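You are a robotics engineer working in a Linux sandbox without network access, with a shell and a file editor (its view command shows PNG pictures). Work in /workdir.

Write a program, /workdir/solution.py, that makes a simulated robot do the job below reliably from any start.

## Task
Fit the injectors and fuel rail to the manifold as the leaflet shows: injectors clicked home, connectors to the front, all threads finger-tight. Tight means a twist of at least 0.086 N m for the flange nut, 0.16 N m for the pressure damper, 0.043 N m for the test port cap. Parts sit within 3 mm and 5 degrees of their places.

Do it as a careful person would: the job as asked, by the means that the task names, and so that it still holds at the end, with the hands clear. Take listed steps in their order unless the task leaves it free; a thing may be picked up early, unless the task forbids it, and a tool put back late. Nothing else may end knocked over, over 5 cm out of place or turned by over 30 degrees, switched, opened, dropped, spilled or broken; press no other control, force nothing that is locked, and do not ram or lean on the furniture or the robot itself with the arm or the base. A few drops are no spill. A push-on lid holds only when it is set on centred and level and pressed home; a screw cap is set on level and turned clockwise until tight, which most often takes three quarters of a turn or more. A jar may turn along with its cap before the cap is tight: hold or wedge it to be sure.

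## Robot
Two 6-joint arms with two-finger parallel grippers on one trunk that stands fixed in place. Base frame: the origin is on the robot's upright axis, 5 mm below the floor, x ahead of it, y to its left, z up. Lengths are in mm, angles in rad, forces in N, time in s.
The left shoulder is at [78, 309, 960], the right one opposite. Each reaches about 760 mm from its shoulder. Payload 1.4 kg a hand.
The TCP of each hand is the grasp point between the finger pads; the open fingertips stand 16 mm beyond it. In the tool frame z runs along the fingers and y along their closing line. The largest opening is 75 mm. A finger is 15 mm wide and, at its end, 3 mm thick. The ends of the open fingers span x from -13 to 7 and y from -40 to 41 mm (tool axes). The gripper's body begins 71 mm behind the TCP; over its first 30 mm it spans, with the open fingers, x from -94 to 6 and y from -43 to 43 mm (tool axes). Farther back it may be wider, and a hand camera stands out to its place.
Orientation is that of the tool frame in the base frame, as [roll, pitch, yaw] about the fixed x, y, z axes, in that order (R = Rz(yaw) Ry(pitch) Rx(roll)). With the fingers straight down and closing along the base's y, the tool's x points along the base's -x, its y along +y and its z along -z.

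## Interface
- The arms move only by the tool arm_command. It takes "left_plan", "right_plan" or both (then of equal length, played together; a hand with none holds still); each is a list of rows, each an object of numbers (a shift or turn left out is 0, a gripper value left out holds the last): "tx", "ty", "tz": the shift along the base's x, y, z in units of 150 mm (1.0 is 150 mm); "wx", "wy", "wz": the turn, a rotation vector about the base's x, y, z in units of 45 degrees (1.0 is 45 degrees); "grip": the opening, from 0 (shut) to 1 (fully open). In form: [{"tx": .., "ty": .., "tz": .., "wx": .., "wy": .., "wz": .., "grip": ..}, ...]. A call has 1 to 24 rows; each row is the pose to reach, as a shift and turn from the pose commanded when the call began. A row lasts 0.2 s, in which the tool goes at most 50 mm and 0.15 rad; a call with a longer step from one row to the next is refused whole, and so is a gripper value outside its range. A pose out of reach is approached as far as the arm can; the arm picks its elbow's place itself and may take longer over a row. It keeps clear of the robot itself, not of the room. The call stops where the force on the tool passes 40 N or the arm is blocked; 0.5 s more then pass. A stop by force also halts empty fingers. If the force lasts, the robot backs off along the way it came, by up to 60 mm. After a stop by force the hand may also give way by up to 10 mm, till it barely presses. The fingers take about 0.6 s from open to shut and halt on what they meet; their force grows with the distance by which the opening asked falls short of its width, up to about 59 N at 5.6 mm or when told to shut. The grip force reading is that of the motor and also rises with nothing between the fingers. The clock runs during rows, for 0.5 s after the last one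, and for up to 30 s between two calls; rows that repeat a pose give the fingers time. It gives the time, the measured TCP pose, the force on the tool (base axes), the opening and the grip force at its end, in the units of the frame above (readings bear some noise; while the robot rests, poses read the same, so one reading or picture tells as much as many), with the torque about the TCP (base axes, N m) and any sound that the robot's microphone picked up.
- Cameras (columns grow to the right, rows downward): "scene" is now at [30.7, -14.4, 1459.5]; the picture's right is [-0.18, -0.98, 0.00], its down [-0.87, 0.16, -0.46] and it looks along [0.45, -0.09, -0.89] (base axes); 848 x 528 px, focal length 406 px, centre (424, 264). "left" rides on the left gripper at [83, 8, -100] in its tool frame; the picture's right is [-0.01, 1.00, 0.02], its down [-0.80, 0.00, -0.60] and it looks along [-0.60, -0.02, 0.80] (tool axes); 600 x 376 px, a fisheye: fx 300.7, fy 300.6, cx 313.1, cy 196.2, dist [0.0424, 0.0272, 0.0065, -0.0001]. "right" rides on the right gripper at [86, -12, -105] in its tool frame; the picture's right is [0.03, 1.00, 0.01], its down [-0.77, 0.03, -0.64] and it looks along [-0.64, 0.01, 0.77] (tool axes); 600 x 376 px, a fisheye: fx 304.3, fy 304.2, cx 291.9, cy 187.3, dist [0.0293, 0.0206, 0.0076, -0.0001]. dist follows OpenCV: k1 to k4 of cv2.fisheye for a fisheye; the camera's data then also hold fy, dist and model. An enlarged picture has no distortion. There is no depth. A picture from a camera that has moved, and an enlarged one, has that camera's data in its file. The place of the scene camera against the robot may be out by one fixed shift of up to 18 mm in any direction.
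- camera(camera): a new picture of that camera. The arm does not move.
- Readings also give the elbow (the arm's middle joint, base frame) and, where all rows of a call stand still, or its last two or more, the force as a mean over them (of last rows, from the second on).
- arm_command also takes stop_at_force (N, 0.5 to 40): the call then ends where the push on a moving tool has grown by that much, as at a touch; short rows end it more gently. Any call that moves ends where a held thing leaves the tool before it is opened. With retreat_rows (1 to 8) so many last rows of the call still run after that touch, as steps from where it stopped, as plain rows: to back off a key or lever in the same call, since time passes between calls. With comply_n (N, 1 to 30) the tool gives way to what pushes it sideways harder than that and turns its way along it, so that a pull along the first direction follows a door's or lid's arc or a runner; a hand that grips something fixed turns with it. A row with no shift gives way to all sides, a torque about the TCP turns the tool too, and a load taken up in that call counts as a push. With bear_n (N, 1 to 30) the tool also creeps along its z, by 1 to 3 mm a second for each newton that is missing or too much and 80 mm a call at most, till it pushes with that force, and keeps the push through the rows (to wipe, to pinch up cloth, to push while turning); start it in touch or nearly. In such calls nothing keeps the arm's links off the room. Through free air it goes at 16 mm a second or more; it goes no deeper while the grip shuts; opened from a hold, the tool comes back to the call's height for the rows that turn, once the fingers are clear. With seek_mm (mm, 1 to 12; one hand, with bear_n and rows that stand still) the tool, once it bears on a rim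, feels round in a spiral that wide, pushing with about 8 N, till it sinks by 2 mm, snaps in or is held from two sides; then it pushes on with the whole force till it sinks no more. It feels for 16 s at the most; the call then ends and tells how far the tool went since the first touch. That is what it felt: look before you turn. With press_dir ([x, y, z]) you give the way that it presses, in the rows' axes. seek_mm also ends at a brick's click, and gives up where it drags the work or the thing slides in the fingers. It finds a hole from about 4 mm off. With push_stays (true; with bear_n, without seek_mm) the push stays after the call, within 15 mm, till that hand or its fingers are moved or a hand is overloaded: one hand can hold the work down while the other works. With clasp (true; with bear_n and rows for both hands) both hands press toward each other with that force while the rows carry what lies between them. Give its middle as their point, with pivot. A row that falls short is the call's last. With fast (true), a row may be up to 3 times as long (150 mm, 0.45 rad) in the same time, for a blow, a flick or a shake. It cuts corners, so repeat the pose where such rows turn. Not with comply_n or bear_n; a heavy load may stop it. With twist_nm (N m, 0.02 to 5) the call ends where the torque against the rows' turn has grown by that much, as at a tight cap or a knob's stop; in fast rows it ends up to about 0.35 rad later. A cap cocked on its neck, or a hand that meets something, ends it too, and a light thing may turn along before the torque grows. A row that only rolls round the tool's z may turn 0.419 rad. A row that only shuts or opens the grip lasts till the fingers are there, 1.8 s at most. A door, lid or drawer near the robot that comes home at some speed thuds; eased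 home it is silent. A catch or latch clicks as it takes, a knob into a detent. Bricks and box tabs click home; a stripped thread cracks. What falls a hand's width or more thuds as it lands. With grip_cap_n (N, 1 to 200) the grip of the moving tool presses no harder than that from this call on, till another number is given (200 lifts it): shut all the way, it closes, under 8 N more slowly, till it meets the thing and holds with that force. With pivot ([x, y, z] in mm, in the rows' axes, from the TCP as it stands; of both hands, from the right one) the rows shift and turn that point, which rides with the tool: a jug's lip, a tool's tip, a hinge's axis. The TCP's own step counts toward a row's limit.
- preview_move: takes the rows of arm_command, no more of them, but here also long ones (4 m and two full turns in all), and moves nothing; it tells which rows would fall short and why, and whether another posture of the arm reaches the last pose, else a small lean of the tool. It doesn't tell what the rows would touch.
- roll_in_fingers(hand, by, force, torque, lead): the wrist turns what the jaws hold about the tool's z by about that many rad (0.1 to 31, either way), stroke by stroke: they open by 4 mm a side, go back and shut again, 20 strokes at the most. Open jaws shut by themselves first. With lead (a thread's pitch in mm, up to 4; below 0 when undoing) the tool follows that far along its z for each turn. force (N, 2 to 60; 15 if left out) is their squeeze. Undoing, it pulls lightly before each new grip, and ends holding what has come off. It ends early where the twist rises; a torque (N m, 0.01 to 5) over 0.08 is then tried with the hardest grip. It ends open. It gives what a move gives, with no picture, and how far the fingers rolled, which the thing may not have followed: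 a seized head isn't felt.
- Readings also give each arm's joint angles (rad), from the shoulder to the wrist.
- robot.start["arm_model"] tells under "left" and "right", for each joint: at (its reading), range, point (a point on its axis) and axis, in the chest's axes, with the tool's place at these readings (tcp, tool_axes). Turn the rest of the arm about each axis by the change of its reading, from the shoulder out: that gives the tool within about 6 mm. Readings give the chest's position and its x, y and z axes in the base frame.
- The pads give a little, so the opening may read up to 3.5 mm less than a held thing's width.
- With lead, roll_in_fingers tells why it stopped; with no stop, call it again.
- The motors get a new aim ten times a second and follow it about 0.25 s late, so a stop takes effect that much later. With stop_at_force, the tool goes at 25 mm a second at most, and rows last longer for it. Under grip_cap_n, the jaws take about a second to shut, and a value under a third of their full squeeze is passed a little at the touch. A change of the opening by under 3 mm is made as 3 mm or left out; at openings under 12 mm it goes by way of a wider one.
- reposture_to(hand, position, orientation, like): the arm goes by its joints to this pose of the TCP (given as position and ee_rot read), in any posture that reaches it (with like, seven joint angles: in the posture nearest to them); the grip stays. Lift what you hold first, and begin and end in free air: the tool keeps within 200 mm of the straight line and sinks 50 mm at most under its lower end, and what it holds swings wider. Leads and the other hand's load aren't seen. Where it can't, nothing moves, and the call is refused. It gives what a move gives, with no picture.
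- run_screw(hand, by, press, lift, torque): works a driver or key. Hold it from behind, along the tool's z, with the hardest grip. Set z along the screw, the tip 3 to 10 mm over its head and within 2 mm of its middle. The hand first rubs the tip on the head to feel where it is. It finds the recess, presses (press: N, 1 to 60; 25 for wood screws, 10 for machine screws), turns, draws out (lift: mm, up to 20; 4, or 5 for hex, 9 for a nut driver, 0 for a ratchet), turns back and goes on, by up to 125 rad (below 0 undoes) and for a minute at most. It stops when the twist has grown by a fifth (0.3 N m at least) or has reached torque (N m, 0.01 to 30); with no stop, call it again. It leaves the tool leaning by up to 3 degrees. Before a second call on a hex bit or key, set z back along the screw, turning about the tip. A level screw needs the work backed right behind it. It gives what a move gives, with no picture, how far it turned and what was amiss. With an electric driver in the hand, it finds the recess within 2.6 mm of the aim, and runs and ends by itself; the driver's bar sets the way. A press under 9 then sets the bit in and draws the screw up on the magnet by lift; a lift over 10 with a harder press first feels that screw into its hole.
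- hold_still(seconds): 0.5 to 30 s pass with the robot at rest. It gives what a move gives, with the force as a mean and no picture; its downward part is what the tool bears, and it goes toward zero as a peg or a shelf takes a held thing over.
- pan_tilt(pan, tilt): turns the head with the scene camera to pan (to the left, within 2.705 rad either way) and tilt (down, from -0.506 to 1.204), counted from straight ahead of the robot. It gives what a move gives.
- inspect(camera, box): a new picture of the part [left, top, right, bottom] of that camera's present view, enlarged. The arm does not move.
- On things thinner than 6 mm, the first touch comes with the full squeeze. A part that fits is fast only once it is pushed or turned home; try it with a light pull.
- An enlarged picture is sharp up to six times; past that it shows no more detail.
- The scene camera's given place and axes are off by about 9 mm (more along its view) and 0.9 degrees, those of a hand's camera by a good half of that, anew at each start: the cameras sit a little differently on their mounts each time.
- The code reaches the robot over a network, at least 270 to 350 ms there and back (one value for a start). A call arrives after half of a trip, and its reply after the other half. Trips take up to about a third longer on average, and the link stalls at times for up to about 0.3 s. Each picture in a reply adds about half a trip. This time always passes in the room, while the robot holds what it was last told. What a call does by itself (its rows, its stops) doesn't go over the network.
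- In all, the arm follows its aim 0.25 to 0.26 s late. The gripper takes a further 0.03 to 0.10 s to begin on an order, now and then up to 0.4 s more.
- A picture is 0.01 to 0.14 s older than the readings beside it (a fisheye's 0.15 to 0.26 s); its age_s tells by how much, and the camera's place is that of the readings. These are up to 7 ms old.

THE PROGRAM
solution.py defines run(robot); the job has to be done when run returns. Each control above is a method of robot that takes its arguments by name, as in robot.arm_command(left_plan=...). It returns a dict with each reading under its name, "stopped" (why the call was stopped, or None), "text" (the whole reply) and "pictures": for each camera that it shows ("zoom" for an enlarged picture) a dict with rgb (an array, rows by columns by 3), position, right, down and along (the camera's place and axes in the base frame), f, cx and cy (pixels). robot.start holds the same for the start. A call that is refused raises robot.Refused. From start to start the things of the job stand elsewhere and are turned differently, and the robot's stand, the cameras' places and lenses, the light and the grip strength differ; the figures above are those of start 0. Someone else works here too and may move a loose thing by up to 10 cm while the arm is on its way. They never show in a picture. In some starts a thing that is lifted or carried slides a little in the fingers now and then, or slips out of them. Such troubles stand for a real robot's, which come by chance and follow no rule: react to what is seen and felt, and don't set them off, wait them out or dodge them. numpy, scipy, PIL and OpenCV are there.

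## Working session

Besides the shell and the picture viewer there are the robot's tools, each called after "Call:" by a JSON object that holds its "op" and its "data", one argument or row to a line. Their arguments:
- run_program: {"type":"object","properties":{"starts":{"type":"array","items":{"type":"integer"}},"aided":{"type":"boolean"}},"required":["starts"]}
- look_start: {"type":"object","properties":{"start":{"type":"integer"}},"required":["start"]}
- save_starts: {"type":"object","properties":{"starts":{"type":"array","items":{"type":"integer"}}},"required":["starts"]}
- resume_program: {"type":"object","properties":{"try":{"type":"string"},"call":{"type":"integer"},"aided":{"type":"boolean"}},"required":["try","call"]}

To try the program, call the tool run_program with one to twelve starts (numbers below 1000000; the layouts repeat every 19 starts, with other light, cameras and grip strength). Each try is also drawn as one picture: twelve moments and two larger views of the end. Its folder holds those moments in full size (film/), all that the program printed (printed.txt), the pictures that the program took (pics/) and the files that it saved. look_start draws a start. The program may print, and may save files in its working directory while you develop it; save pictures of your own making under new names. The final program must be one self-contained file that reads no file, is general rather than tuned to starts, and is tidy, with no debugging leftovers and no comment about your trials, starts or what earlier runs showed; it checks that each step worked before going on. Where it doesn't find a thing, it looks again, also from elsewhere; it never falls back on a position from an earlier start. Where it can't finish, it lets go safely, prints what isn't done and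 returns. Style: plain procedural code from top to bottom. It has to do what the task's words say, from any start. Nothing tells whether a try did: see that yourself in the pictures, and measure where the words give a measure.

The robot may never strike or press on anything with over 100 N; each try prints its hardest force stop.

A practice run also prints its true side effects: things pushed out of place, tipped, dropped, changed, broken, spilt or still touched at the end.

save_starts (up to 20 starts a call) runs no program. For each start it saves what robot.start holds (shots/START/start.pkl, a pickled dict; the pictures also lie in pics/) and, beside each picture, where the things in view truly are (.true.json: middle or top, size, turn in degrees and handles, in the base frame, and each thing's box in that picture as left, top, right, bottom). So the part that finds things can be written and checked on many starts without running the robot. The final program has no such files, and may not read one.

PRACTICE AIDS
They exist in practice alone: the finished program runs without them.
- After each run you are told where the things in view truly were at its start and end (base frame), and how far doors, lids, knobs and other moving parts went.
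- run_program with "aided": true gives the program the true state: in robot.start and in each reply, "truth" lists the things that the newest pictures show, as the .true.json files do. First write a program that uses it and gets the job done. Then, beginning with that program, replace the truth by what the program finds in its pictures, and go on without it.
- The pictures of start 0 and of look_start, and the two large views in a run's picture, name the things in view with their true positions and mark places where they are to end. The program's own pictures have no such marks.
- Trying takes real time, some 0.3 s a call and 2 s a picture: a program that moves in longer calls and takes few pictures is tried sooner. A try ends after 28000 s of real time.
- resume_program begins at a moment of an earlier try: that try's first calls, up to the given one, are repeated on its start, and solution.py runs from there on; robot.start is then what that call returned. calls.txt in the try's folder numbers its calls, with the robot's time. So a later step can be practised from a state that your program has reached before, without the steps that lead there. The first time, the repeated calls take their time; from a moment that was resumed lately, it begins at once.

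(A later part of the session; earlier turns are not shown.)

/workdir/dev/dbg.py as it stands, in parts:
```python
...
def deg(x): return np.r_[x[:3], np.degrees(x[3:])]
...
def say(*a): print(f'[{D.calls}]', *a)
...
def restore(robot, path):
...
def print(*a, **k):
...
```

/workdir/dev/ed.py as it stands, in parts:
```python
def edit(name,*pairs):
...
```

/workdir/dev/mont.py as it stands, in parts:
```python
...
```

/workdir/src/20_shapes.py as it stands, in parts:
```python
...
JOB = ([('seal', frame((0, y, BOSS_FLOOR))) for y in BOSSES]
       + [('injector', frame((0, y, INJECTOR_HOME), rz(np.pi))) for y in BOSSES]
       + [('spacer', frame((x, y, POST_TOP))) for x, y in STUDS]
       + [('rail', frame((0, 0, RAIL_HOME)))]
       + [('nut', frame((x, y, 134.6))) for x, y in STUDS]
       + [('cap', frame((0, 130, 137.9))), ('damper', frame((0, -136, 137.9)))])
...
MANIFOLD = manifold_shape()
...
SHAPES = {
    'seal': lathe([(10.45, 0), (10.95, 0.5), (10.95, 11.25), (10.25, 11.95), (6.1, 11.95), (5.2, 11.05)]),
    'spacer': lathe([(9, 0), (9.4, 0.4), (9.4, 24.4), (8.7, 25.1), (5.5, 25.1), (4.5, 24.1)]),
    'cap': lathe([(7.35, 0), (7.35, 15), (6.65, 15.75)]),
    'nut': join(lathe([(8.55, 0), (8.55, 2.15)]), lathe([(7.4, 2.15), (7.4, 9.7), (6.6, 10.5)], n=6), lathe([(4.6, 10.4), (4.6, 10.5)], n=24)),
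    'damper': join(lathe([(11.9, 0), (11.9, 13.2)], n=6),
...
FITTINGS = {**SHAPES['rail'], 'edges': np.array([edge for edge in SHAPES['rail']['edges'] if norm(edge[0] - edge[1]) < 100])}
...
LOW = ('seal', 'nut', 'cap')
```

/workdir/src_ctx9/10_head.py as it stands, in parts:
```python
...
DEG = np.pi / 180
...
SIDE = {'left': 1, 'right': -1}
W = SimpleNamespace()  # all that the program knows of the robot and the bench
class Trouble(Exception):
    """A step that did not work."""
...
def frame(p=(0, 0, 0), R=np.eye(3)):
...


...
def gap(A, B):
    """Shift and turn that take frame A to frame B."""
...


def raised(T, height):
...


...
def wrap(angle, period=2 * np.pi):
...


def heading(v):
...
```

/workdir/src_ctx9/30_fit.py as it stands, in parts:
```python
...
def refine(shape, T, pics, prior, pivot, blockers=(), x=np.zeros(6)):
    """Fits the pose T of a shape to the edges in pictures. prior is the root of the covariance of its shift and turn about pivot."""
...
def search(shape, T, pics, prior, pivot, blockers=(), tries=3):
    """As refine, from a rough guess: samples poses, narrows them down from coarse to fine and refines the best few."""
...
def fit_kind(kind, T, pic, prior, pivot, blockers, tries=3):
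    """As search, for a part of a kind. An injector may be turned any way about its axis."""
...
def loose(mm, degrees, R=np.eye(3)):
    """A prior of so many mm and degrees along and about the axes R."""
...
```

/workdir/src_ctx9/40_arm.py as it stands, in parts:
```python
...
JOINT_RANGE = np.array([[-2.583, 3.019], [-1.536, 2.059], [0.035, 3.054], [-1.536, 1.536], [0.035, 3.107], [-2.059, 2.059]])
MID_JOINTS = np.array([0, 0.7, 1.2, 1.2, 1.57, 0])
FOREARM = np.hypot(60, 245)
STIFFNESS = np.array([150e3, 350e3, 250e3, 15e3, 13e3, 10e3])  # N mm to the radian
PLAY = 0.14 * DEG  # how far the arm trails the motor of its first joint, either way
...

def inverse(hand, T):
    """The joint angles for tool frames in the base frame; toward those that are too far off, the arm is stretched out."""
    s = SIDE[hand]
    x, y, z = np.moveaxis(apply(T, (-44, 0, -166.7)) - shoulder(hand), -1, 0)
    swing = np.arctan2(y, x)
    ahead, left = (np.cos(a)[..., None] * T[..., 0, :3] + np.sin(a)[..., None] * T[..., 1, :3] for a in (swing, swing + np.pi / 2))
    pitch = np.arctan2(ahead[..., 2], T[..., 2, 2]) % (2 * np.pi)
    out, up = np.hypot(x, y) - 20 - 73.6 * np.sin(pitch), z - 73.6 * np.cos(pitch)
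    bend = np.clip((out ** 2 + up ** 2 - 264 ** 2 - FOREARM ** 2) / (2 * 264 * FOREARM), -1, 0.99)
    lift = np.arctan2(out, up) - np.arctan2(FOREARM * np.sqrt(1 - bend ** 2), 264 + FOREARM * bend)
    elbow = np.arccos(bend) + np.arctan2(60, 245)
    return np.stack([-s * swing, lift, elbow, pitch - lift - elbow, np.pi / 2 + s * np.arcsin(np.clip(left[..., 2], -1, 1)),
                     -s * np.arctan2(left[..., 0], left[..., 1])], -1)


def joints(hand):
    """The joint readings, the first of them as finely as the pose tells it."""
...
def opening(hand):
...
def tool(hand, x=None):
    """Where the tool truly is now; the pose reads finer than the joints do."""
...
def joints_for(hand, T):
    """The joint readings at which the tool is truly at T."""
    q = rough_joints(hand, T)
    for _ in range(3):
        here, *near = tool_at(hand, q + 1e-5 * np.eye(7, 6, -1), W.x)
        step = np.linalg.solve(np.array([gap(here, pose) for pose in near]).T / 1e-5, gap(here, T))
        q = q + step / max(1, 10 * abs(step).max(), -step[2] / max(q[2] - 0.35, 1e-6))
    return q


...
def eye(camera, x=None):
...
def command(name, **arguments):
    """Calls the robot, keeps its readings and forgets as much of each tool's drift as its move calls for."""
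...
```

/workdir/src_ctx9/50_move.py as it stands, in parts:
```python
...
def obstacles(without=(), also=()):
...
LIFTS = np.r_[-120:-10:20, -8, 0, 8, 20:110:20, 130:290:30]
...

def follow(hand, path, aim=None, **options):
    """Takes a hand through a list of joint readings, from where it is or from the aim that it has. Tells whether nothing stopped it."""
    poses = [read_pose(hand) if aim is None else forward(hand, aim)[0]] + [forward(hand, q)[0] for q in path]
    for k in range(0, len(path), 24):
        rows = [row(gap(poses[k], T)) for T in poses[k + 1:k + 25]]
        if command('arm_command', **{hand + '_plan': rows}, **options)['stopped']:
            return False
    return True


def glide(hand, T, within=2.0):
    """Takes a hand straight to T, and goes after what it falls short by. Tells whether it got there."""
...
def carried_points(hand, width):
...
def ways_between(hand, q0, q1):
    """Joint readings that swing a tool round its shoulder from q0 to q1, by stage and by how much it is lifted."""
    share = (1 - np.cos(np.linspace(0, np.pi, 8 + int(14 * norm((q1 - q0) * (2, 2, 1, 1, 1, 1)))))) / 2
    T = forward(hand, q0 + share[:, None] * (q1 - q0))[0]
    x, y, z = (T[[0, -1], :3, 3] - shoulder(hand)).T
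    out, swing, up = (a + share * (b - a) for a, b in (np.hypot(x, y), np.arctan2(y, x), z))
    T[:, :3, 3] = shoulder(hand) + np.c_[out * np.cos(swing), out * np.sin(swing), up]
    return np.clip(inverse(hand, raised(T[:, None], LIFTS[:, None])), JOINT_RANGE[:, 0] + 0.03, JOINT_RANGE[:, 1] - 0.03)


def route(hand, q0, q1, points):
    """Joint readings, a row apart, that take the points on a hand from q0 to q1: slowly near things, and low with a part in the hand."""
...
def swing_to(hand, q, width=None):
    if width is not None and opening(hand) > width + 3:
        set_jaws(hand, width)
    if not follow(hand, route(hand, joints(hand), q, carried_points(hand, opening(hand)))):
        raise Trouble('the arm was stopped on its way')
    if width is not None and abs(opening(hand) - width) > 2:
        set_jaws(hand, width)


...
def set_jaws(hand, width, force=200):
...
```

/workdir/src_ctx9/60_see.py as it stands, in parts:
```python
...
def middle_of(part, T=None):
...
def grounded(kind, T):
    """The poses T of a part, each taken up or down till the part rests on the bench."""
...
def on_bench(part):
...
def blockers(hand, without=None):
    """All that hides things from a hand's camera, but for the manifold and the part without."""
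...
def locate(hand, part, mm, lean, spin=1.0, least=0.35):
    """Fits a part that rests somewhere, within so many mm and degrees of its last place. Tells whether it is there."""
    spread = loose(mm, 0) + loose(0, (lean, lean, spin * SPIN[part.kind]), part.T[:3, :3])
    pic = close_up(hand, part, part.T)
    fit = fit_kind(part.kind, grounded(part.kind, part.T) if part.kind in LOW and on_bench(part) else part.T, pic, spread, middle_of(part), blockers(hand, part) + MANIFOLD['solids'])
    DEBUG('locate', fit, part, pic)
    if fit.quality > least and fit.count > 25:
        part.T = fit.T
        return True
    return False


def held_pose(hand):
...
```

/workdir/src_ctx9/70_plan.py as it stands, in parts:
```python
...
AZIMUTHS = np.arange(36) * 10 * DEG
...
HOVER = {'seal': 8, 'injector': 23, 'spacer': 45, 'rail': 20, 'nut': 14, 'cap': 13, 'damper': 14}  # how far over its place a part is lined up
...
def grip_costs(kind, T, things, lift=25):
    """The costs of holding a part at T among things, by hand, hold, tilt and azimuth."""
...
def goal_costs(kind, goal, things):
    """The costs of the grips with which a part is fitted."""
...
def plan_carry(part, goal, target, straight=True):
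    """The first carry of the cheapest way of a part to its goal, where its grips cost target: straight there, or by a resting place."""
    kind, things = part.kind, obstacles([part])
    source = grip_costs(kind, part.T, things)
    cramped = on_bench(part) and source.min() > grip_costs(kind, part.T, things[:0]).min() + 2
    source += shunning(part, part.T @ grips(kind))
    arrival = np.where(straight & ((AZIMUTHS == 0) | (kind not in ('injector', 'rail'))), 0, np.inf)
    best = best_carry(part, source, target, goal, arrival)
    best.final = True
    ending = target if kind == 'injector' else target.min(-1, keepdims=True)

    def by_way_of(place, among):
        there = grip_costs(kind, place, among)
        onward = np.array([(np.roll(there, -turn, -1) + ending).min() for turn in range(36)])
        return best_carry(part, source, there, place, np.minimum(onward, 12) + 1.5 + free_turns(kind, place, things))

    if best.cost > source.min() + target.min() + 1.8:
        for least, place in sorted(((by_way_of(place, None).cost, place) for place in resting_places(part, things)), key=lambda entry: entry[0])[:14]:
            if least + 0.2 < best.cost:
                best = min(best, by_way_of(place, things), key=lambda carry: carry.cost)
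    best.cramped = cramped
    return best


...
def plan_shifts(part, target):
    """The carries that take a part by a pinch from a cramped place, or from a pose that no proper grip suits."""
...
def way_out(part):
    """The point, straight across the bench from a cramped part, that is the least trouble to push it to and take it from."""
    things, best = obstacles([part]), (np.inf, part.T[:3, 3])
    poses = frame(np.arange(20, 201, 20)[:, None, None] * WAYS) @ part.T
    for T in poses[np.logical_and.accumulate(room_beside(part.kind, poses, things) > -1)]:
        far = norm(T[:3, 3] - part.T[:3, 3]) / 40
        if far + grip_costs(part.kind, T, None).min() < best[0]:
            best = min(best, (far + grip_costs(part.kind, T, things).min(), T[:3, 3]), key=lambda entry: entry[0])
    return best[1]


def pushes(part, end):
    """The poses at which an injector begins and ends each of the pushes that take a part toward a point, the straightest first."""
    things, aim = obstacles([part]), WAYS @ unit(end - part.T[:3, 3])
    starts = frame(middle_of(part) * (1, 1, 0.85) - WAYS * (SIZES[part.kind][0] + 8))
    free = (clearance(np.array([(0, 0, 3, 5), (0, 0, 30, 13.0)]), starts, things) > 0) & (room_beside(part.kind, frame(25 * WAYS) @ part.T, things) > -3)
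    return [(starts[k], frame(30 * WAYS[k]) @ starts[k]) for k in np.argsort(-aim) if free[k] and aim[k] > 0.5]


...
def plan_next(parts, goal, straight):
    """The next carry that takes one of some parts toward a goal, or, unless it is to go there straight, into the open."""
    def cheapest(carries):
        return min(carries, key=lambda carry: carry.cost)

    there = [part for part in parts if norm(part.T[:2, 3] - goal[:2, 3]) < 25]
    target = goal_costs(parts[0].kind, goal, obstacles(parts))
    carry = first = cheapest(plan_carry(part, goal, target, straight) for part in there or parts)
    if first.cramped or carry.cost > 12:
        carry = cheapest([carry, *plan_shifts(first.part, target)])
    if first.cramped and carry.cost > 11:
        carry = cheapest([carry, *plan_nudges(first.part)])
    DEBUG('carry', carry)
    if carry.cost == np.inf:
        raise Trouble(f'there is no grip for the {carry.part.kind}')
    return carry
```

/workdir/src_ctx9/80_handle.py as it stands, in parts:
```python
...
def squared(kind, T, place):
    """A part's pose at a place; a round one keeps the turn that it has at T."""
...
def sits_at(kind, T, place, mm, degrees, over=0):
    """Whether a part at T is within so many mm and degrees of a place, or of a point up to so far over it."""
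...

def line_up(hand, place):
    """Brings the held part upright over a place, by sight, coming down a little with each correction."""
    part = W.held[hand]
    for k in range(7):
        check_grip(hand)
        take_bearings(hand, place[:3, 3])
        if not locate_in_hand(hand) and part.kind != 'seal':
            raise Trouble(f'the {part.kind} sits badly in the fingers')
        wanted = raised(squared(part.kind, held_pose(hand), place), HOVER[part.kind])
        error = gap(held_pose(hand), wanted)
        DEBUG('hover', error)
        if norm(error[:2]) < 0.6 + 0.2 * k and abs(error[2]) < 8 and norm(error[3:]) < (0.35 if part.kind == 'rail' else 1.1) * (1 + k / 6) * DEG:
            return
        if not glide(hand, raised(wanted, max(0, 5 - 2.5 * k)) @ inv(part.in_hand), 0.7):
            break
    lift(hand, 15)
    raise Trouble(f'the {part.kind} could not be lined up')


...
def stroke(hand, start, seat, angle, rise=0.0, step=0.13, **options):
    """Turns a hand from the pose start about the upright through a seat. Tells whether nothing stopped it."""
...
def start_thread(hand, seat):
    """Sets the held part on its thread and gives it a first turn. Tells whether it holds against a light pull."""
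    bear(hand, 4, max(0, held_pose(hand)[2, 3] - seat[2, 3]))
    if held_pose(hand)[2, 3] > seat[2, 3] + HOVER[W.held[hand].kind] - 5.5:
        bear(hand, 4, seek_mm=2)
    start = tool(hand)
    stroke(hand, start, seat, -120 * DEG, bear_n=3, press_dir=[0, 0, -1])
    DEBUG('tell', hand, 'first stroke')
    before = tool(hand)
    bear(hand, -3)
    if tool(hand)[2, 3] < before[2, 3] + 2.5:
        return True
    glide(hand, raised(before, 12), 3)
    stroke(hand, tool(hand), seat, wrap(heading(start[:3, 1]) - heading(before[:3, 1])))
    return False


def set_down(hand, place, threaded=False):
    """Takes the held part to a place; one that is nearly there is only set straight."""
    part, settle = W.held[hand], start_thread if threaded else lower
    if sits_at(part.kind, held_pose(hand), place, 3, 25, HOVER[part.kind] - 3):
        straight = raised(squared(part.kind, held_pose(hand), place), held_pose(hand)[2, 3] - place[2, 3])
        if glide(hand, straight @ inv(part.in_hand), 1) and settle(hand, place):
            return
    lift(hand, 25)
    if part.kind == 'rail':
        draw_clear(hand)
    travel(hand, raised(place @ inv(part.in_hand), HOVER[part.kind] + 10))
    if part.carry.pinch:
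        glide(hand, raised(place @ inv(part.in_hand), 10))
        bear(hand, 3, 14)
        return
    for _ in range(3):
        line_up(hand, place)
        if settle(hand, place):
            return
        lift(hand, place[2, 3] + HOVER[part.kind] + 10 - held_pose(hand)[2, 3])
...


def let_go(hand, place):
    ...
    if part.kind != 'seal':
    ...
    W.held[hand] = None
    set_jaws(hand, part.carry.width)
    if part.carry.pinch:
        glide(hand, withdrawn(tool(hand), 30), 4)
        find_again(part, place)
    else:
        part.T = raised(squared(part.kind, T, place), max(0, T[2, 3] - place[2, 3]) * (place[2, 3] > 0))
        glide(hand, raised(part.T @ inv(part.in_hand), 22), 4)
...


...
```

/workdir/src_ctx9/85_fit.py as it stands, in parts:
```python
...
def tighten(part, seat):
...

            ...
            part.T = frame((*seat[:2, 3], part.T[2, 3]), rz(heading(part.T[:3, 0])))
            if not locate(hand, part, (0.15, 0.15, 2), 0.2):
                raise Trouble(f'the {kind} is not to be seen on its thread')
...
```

```bash
cd /workdir && cat > /tmp/e.py <<'E'
exec(open('/workdir/dev/ed.py').read())
edit('src/50_move.py',"""        if command('arm_command', **{hand + '_plan': rows}, **options)['stopped']:
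            return False
    return True
""","""        if command('arm_command', **{hand + '_plan': rows}, **options)['stopped']:
            return False
        if fell_short():
            break
    return True
""",
"def follow(hand, path","def fell_short():\n    return 'out of reach' in W.reading['text']\n\n\ndef follow(hand, path",
"""    if not follow(hand, route(hand, joints(hand), q, carried_points(hand, opening(hand)))):
        raise Trouble('the arm was stopped on its way')
""","""    for _ in range(3):
        if not follow(hand, route(hand, joints(hand), q, carried_points(hand, opening(hand)))):
            raise Trouble('the arm was stopped on its way')
        if not fell_short():
            break
""",
"    return np.clip(inverse(hand, raised(T[:, None], LIFTS[:, None])), JOINT_RANGE[:, 0] + 0.03, JOINT_RANGE[:, 1] - 0.03)\n",
"""    low, high = np.min([q0, q1, JOINT_RANGE[:, 0] + 0.1], axis=0), np.max([q0, q1, JOINT_RANGE[:, 1] - 0.1], axis=0)
    return np.clip(inverse(hand, raised(T[:, None], LIFTS[:, None]), min(0.65, q0[2], q1[2])), low, high)
""")
edit('src/40_arm.py',"def inverse(hand, T):","def inverse(hand, T, straightest=0.38):","-1, 0.99)","-1, np.cos(straightest - CRANK))",
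"elbow = np.arccos(bend) + np.arctan2(60, 245)","elbow = np.arccos(bend) + CRANK","FOREARM = np.hypot(60, 245)\n","FOREARM, CRANK = np.hypot(60, 245), np.arctan2(60, 245)\n")
edit('src/80_handle.py',"        if not glide(hand, raised(wanted, max(0, 5 - 2.5 * k)) @ inv(part.in_hand), 0.7):","        if norm(error[3:]) > 25 * DEG or not glide(hand, raised(wanted, max(0, 5 - 2.5 * k)) @ inv(part.in_hand), 0.7):",
"    start = tool(hand)\n    stroke(","    start = frame((seat - held_pose(hand))[:3, 3] * (1, 1, 0)) @ tool(hand)\n    stroke(",
"""    set_jaws(hand, part.carry.width)
    if part.carry.pinch:""","""    set_jaws(hand, part.carry.width)
    if opening(hand) < part.carry.width - 5:  # the fingertips are caught beside the part
        set_jaws(hand, opening(hand) - 1)
        glide(hand, raised(tool(hand), 4))
        set_jaws(hand, part.carry.width)
    if part.carry.pinch:""")
edit('src/85_fit.py',"if not locate(hand, part, (0.15, 0.15, 2), 0.2):","if not (locate(hand, part, (0.15, 0.15, 2), 0.2) or locate(hand, part, (1.5, 1.5, 1), 1.5)):")
edit('src/60_see.py',"""    fit = fit_kind(part.kind, grounded(part.kind, part.T) if part.kind in LOW and on_bench(part) else part.T, pic, spread, middle_of(part), blockers(hand, part) + MANIFOLD['solids'])
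""","""    T, solids = grounded(part.kind, part.T) if part.kind in LOW and on_bench(part) else part.T, blockers(hand, part) + MANIFOLD['solids']
    fit = fit_kind(part.kind, T, pic, spread, middle_of(part), solids) if spin == 1 else search(SHAPES[part.kind], T, [pic], spread, middle_of(part), solids)
""")
edit('src/70_plan.py',"        if far + grip_costs(part.kind, T, None).min() < best[0]:","        if far + grip_costs(part.kind, T, None).min() < best[0] and pushes(part, T[:3, 3], 0.6):",
"def pushes(part, end):","def pushes(part, end, least=0.3):","aim[k] > 0.5]","aim[k] > least]",
"    arrival = np.where(straight & ((AZIMUTHS == 0) | (kind not in ('injector', 'rail'))), 0, np.inf)\n",
"""    keeps_turn = kind in ('injector', 'rail') or nearly_at(kind, part.T, goal)
    turns = wrap(AZIMUTHS - heading((inv(goal) @ squared(kind, part.T, goal))[:3, 0]))
    arrival = np.where(straight & (abs(turns) < (5.1 * DEG if keeps_turn else np.inf)), 0, np.inf)
""")
edit('src/80_handle.py',"    if sits_at(part.kind, held_pose(hand), place, 3, 25, HOVER[part.kind] - 3):","    if nearly_at(part.kind, held_pose(hand), place):",
"def line_up(","def nearly_at(kind, T, place):\n    return sits_at(kind, T, place, 3, 25, HOVER[kind] - 3)\n\n\ndef line_up(")
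E
python /tmp/e.py; python dev/s1.py 052_start143 052_start124 | cut -c1-150; cat dev/q3.py
```

```text
052_start143 [ 118.5 -120.     0. ] end [ 139.  -176.3    0. ] room 0.2 hands ['left', 'right']
2 [array([ 116., -103.,   11.]), array([ 119., -103.,   11.])]
   right 9.7
   right 10.7
   right 12.2
   left inf
   right 9.6
   right 10.4
   right 11.2
   right 17.9
052_start124 [ 120.1 -117.9   -0. ] end [ 154.8 -137.9   -0. ] room 1.7 hands ['left', 'right']
3 [array([ 117., -101.,   11.]), array([ 120., -101.,   11.]), array([ 123., -101.,   11.])]
   right 9.6
   right 10.4
   right 11.3
   right 18.8
   right 9.6
   right 10.3
   right 11.2
   right 18.4
   right 9.6
   right 10.1
   right 10.7
   right 17.4
exec(open('/workdir/dev/lib.py').read())
def DEBUG(*a): pass
def setup(n): return restore(SimpleNamespace(start=None),f'/workdir/data/lay{n}.pkl')
def go(kind,goal,parts,straight=True):
    out=[kind[:3]]
    for k in range(5):
        try: c=plan_next(parts,goal,straight)
        except Trouble: part=parts[0]; out.append(f'FAIL{part.T[:2,3]}'); part.T=goal if straight else frame((-160,300,0)); break
        part=c.nudged or c.part; parts=[part]
        out.append(f"[{c.cost:.1f}]{c.hand[0]}{c.width:.0f}/{180-lean_of(c.part.T@c.grip):.0f}/{180-lean_of(c.place@c.grip):.0f}" + ('' if c.final else f"{'N' if c.nudged else '#' if c.pinch else '@'}{c.place[0,3]:.0f},{c.place[1,3]:.0f}")+(f'L{lean_of(c.place):.0f}' if c.pinch else ''))
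        if c.nudged: part.T=frame(c.end); out.append(str(part.T[:2,3].round())); continue
        part.T=c.place if lean_of(c.place)>30 or not c.pinch else frame(c.place[:3,3]*(1,1,0))
        if c.final or not straight: break
    part.home=straight; print(' '.join(out),end=' | ',flush=True)
if __name__=='__main__':
  for n in map(int,sys.argv[1:]):
    setup(n); W.random=np.random.default_rng(0); print(n,end=': '); t0=time.time()
    print('src',[(p.kind[:3],round(c,1)) for p in W.parts for c in [float(grip_costs(p.kind,p.T,obstacles([p])).min())] if c>2.5])
    for k,(kind,goal) in enumerate(JOB):
        if k==4:
            for part in W.parts:
                if part.kind in ('seal','injector','rail'): continue
                assembly=[SimpleNamespace(kind=a,T=T) for a,T in JOB[:[a for a,_ in JOB].index(part.kind)]]
                alone,now,later=(grip_costs(part.kind,part.T,t).min() for t in (None,obstacles([part]),obstacles([part],assembly)))
                if later>min(now,alone+2)+0.8: print('early',end=' '); go(part.kind,dict(JOB)[part.kind],[part],False)
        go(kind,goal,[p for p in W.parts if p.kind==kind and not p.home])
    print(round(time.time()-t0),'s')
```

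```bash
cd /workdir && cat > dev/s5.py <<'E'
exec(open('/workdir/dev/lib.py').read())
def DEBUG(*a): pass
for n in map(int,sys.argv[1:]):
    restore(SimpleNamespace(start=None),f'/workdir/data/lay{n}.pkl')
    for part in W.parts:
        if not on_bench(part) or part.kind=='rail': continue
        things=obstacles([part]); s=grip_costs(part.kind,part.T,things).min()
        if s>grip_costs(part.kind,part.T,things[:0]).min()+2 or s>8:
            goal=dict(JOB)[part.kind]; target=goal_costs(part.kind,goal,things); c=plan_carry(part,goal,target,False).cost
            cs=[]
            for seed in range(6):
                W.random=np.random.default_rng(seed); cs.append(min([x.cost for x in plan_shifts(part,target)]+[np.inf]))
            print(n,part.kind,part.T[:2,3].round(),'direct',round(c,1),'pinch',np.round(cs,1),flush=True)
E
export OMP_NUM_THREADS=1 OPENBLAS_NUM_THREADS=1; time (python dev/s5.py 0 2 4 6 8 10 12 14 16 18 > /tmp/a0 & python dev/s5.py 1 3 5 7 9 11 13 15 17 > /tmp/a1; wait); sort -n /tmp/a0 /tmp/a1 | sed -E 's/ +/ /g'
```

```text
0 spacer [136. 47.] direct inf pinch [39.7 50.1 44.8 40.3 38.7 47.7]
8 injector [-100. 271.] direct inf pinch [10.4 10.2 10.2 10. 10.4 10.3]
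8 nut [170. -40.] direct inf pinch [11.7 7.4 8.3 8.6 7.6 8.1]
10 spacer [ 120. -118.] direct inf pinch [31.4 47.2 36.6 28.5 30.7 33.7]
12 cap [155. 22.] direct 7.3 pinch [7.5 7. 8.1 7.3 7.3 7.4]
12 damper [ 130. -122.] direct inf pinch [13.1 13.2 12.6 13.4 13.3 13.1]
14 injector [-78. 262.] direct inf pinch [11.2 10.8 10.7 10.5 10.7 10.6]
16 nut [129. 172.] direct 7.0 pinch [6.1 5.9 6.4 6. 5.8 5.9]
17 damper [ -83. -223.] direct inf pinch [10.3 10.4 10.5 10.5 10.8 10.3]
real	4m32.640s
user	5m16.088s
sys	0m6.319s
```

```bash
cd /workdir && sed -i 's/if first.cramped and carry.cost > 11:/if first.cramped and carry.cost > 20:/' src/70_plan.py && sed -n 22,46p dev/dbg.py | cut -c1-220; cat mk.sh
```

```text
def DEBUG(what, fit, *a):
    if what == 'learn':
        if norm(fit.x) > 4.5 or not a[1] or VERBOSE: print(f'  [{D.calls}] learn q={fit.quality:.2f} n={fit.count} |x|={norm(fit.x):.1f}', deg(untwist(fit.T, a[0])), 'sd', np.sqrt(np.diag(fit.spread))[:3], '' if a[1] els
    elif what == 'locate':
        overlay('locate_' + a[0].kind, a[1], moved(SHAPES[a[0].kind], fit.T))
        print(f'  [{D.calls}] locate {a[0].kind} o{D.n} q={fit.quality:.2f} n={fit.count}', deg(gap(a[0].T, fit.T)), fit.T[:3, 3])
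    elif what == 'held':
        hand = [h for h in SIDE if W.held[h] is a[0]][0]
        overlay('held_' + a[0].kind, a[1], moved(a[2], fit.T))
        print(f'  [{D.calls}] held {a[0].kind} o{D.n} q={a[3][0].quality:.2f}/{a[3][1].quality:.2f} n={fit.count}', deg(gap(a[0].in_hand, inv(tool(hand)) @ fit.T)), 'w', opening(hand), 'SLID' if fit is a[3][1] else '')
    elif what == 'identify':
        if fit.score > 0.3:
            if not os.environ.get('OFFLINE'): overlay('identify_' + fit.kind, a[0], moved(SHAPES[fit.kind], fit.T))
            print(f'  [{D.calls}] identify {fit.kind} o{D.n} score={fit.score:.2f} q={fit.quality:.2f} share={fit.share:.2f}', fit.T[:3, 3], 'axis', fit.T[:3, 2])
    elif what == 'glide':
        if norm(push(fit)) > 10: say('  glide force', push(fit), 'short', deg(gap(tool(fit), a[0])), 'q', joints(fit))
    elif what == 'feel': say('FEEL', round(a[0], 2), 'dF', round(a[1], 1), 'at', tool(fit)[:2, 3])
    elif what == 'tell': tell(fit, a[0])
    elif what == 'hover': say('hover err', deg(fit))
    elif what == 'check': say('CHECK', fit.kind, fit.T[:3, 3], 'tilt', np.degrees(fit.T[:2, 2]), 'yaw', round(np.degrees(heading(fit.T[:3, 0])), 1), truth_of(fit))
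    elif what == 'carry':
        T0, T1 = fit.part.T @ fit.grip, fit.place @ fit.grip
        say('PLAN', fit.part.kind, fit.part.T[:3, 3], '->', fit.place[:3, 3], fit.hand, f'cost {fit.cost:.2f} width {fit.width} tilts {180 - lean_of(T0):.0f} {180 - lean_of(T1):.0f} az {heading(T0[:3, 1]) / DEG - 90:.0f}
    elif what == 'trouble':
        import traceback; say('TROUBLE', fit, [f'{f.name}:{f.lineno}' for f in traceback.extract_tb(fit.__traceback__)][1:]); D.troubles.append(f'{D.calls}: {fit}')
#!/bin/bash
# development build: src + debugging helpers + the given python statements
cd /workdir && (cat src/[1-9]*.py dev/dbg.py dev/dbg_run.py; for a in "$@"; do if [ -f "$a" ]; then cat "$a"; else echo "$a"; fi; done) > solution.py && python -m py_compile solution.py && wc -l solution.py
```

```bash
cd /workdir && python - <<'E'
s=open('dev/dbg.py').read()
s=s.replace("""deg(gap(a[0].T, fit.T)), fit.T[:3, 3])
""","""deg(gap(a[0].T, fit.T)), fit.T[:3, 3])
        if a[0].kind == 'rail':
            h = min(SIDE, key=lambda h: norm(eye(h)[:3, 3] - a[1]['T'][:3, 3]))
            f = refine(FITTINGS, fit.T, [a[1]], loose(0.5, 0.2), middle_of(a[0]), blockers(h, a[0]) + MANIFOLD['solids']); say(f'FITTINGS {f.quality:.2f} {f.count} whole {fit.quality:.2f}', fit.T[:3, 3])
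""",1)
open('dev/dbg.py','w').write(s)
E
./mk.sh "DEADLINE=5400"; df -h /workdir | tail -1; du -sh runs
```

```text
2248 solution.py
/dev/vda        252G   16G   66G  19% /
14G	runs
```

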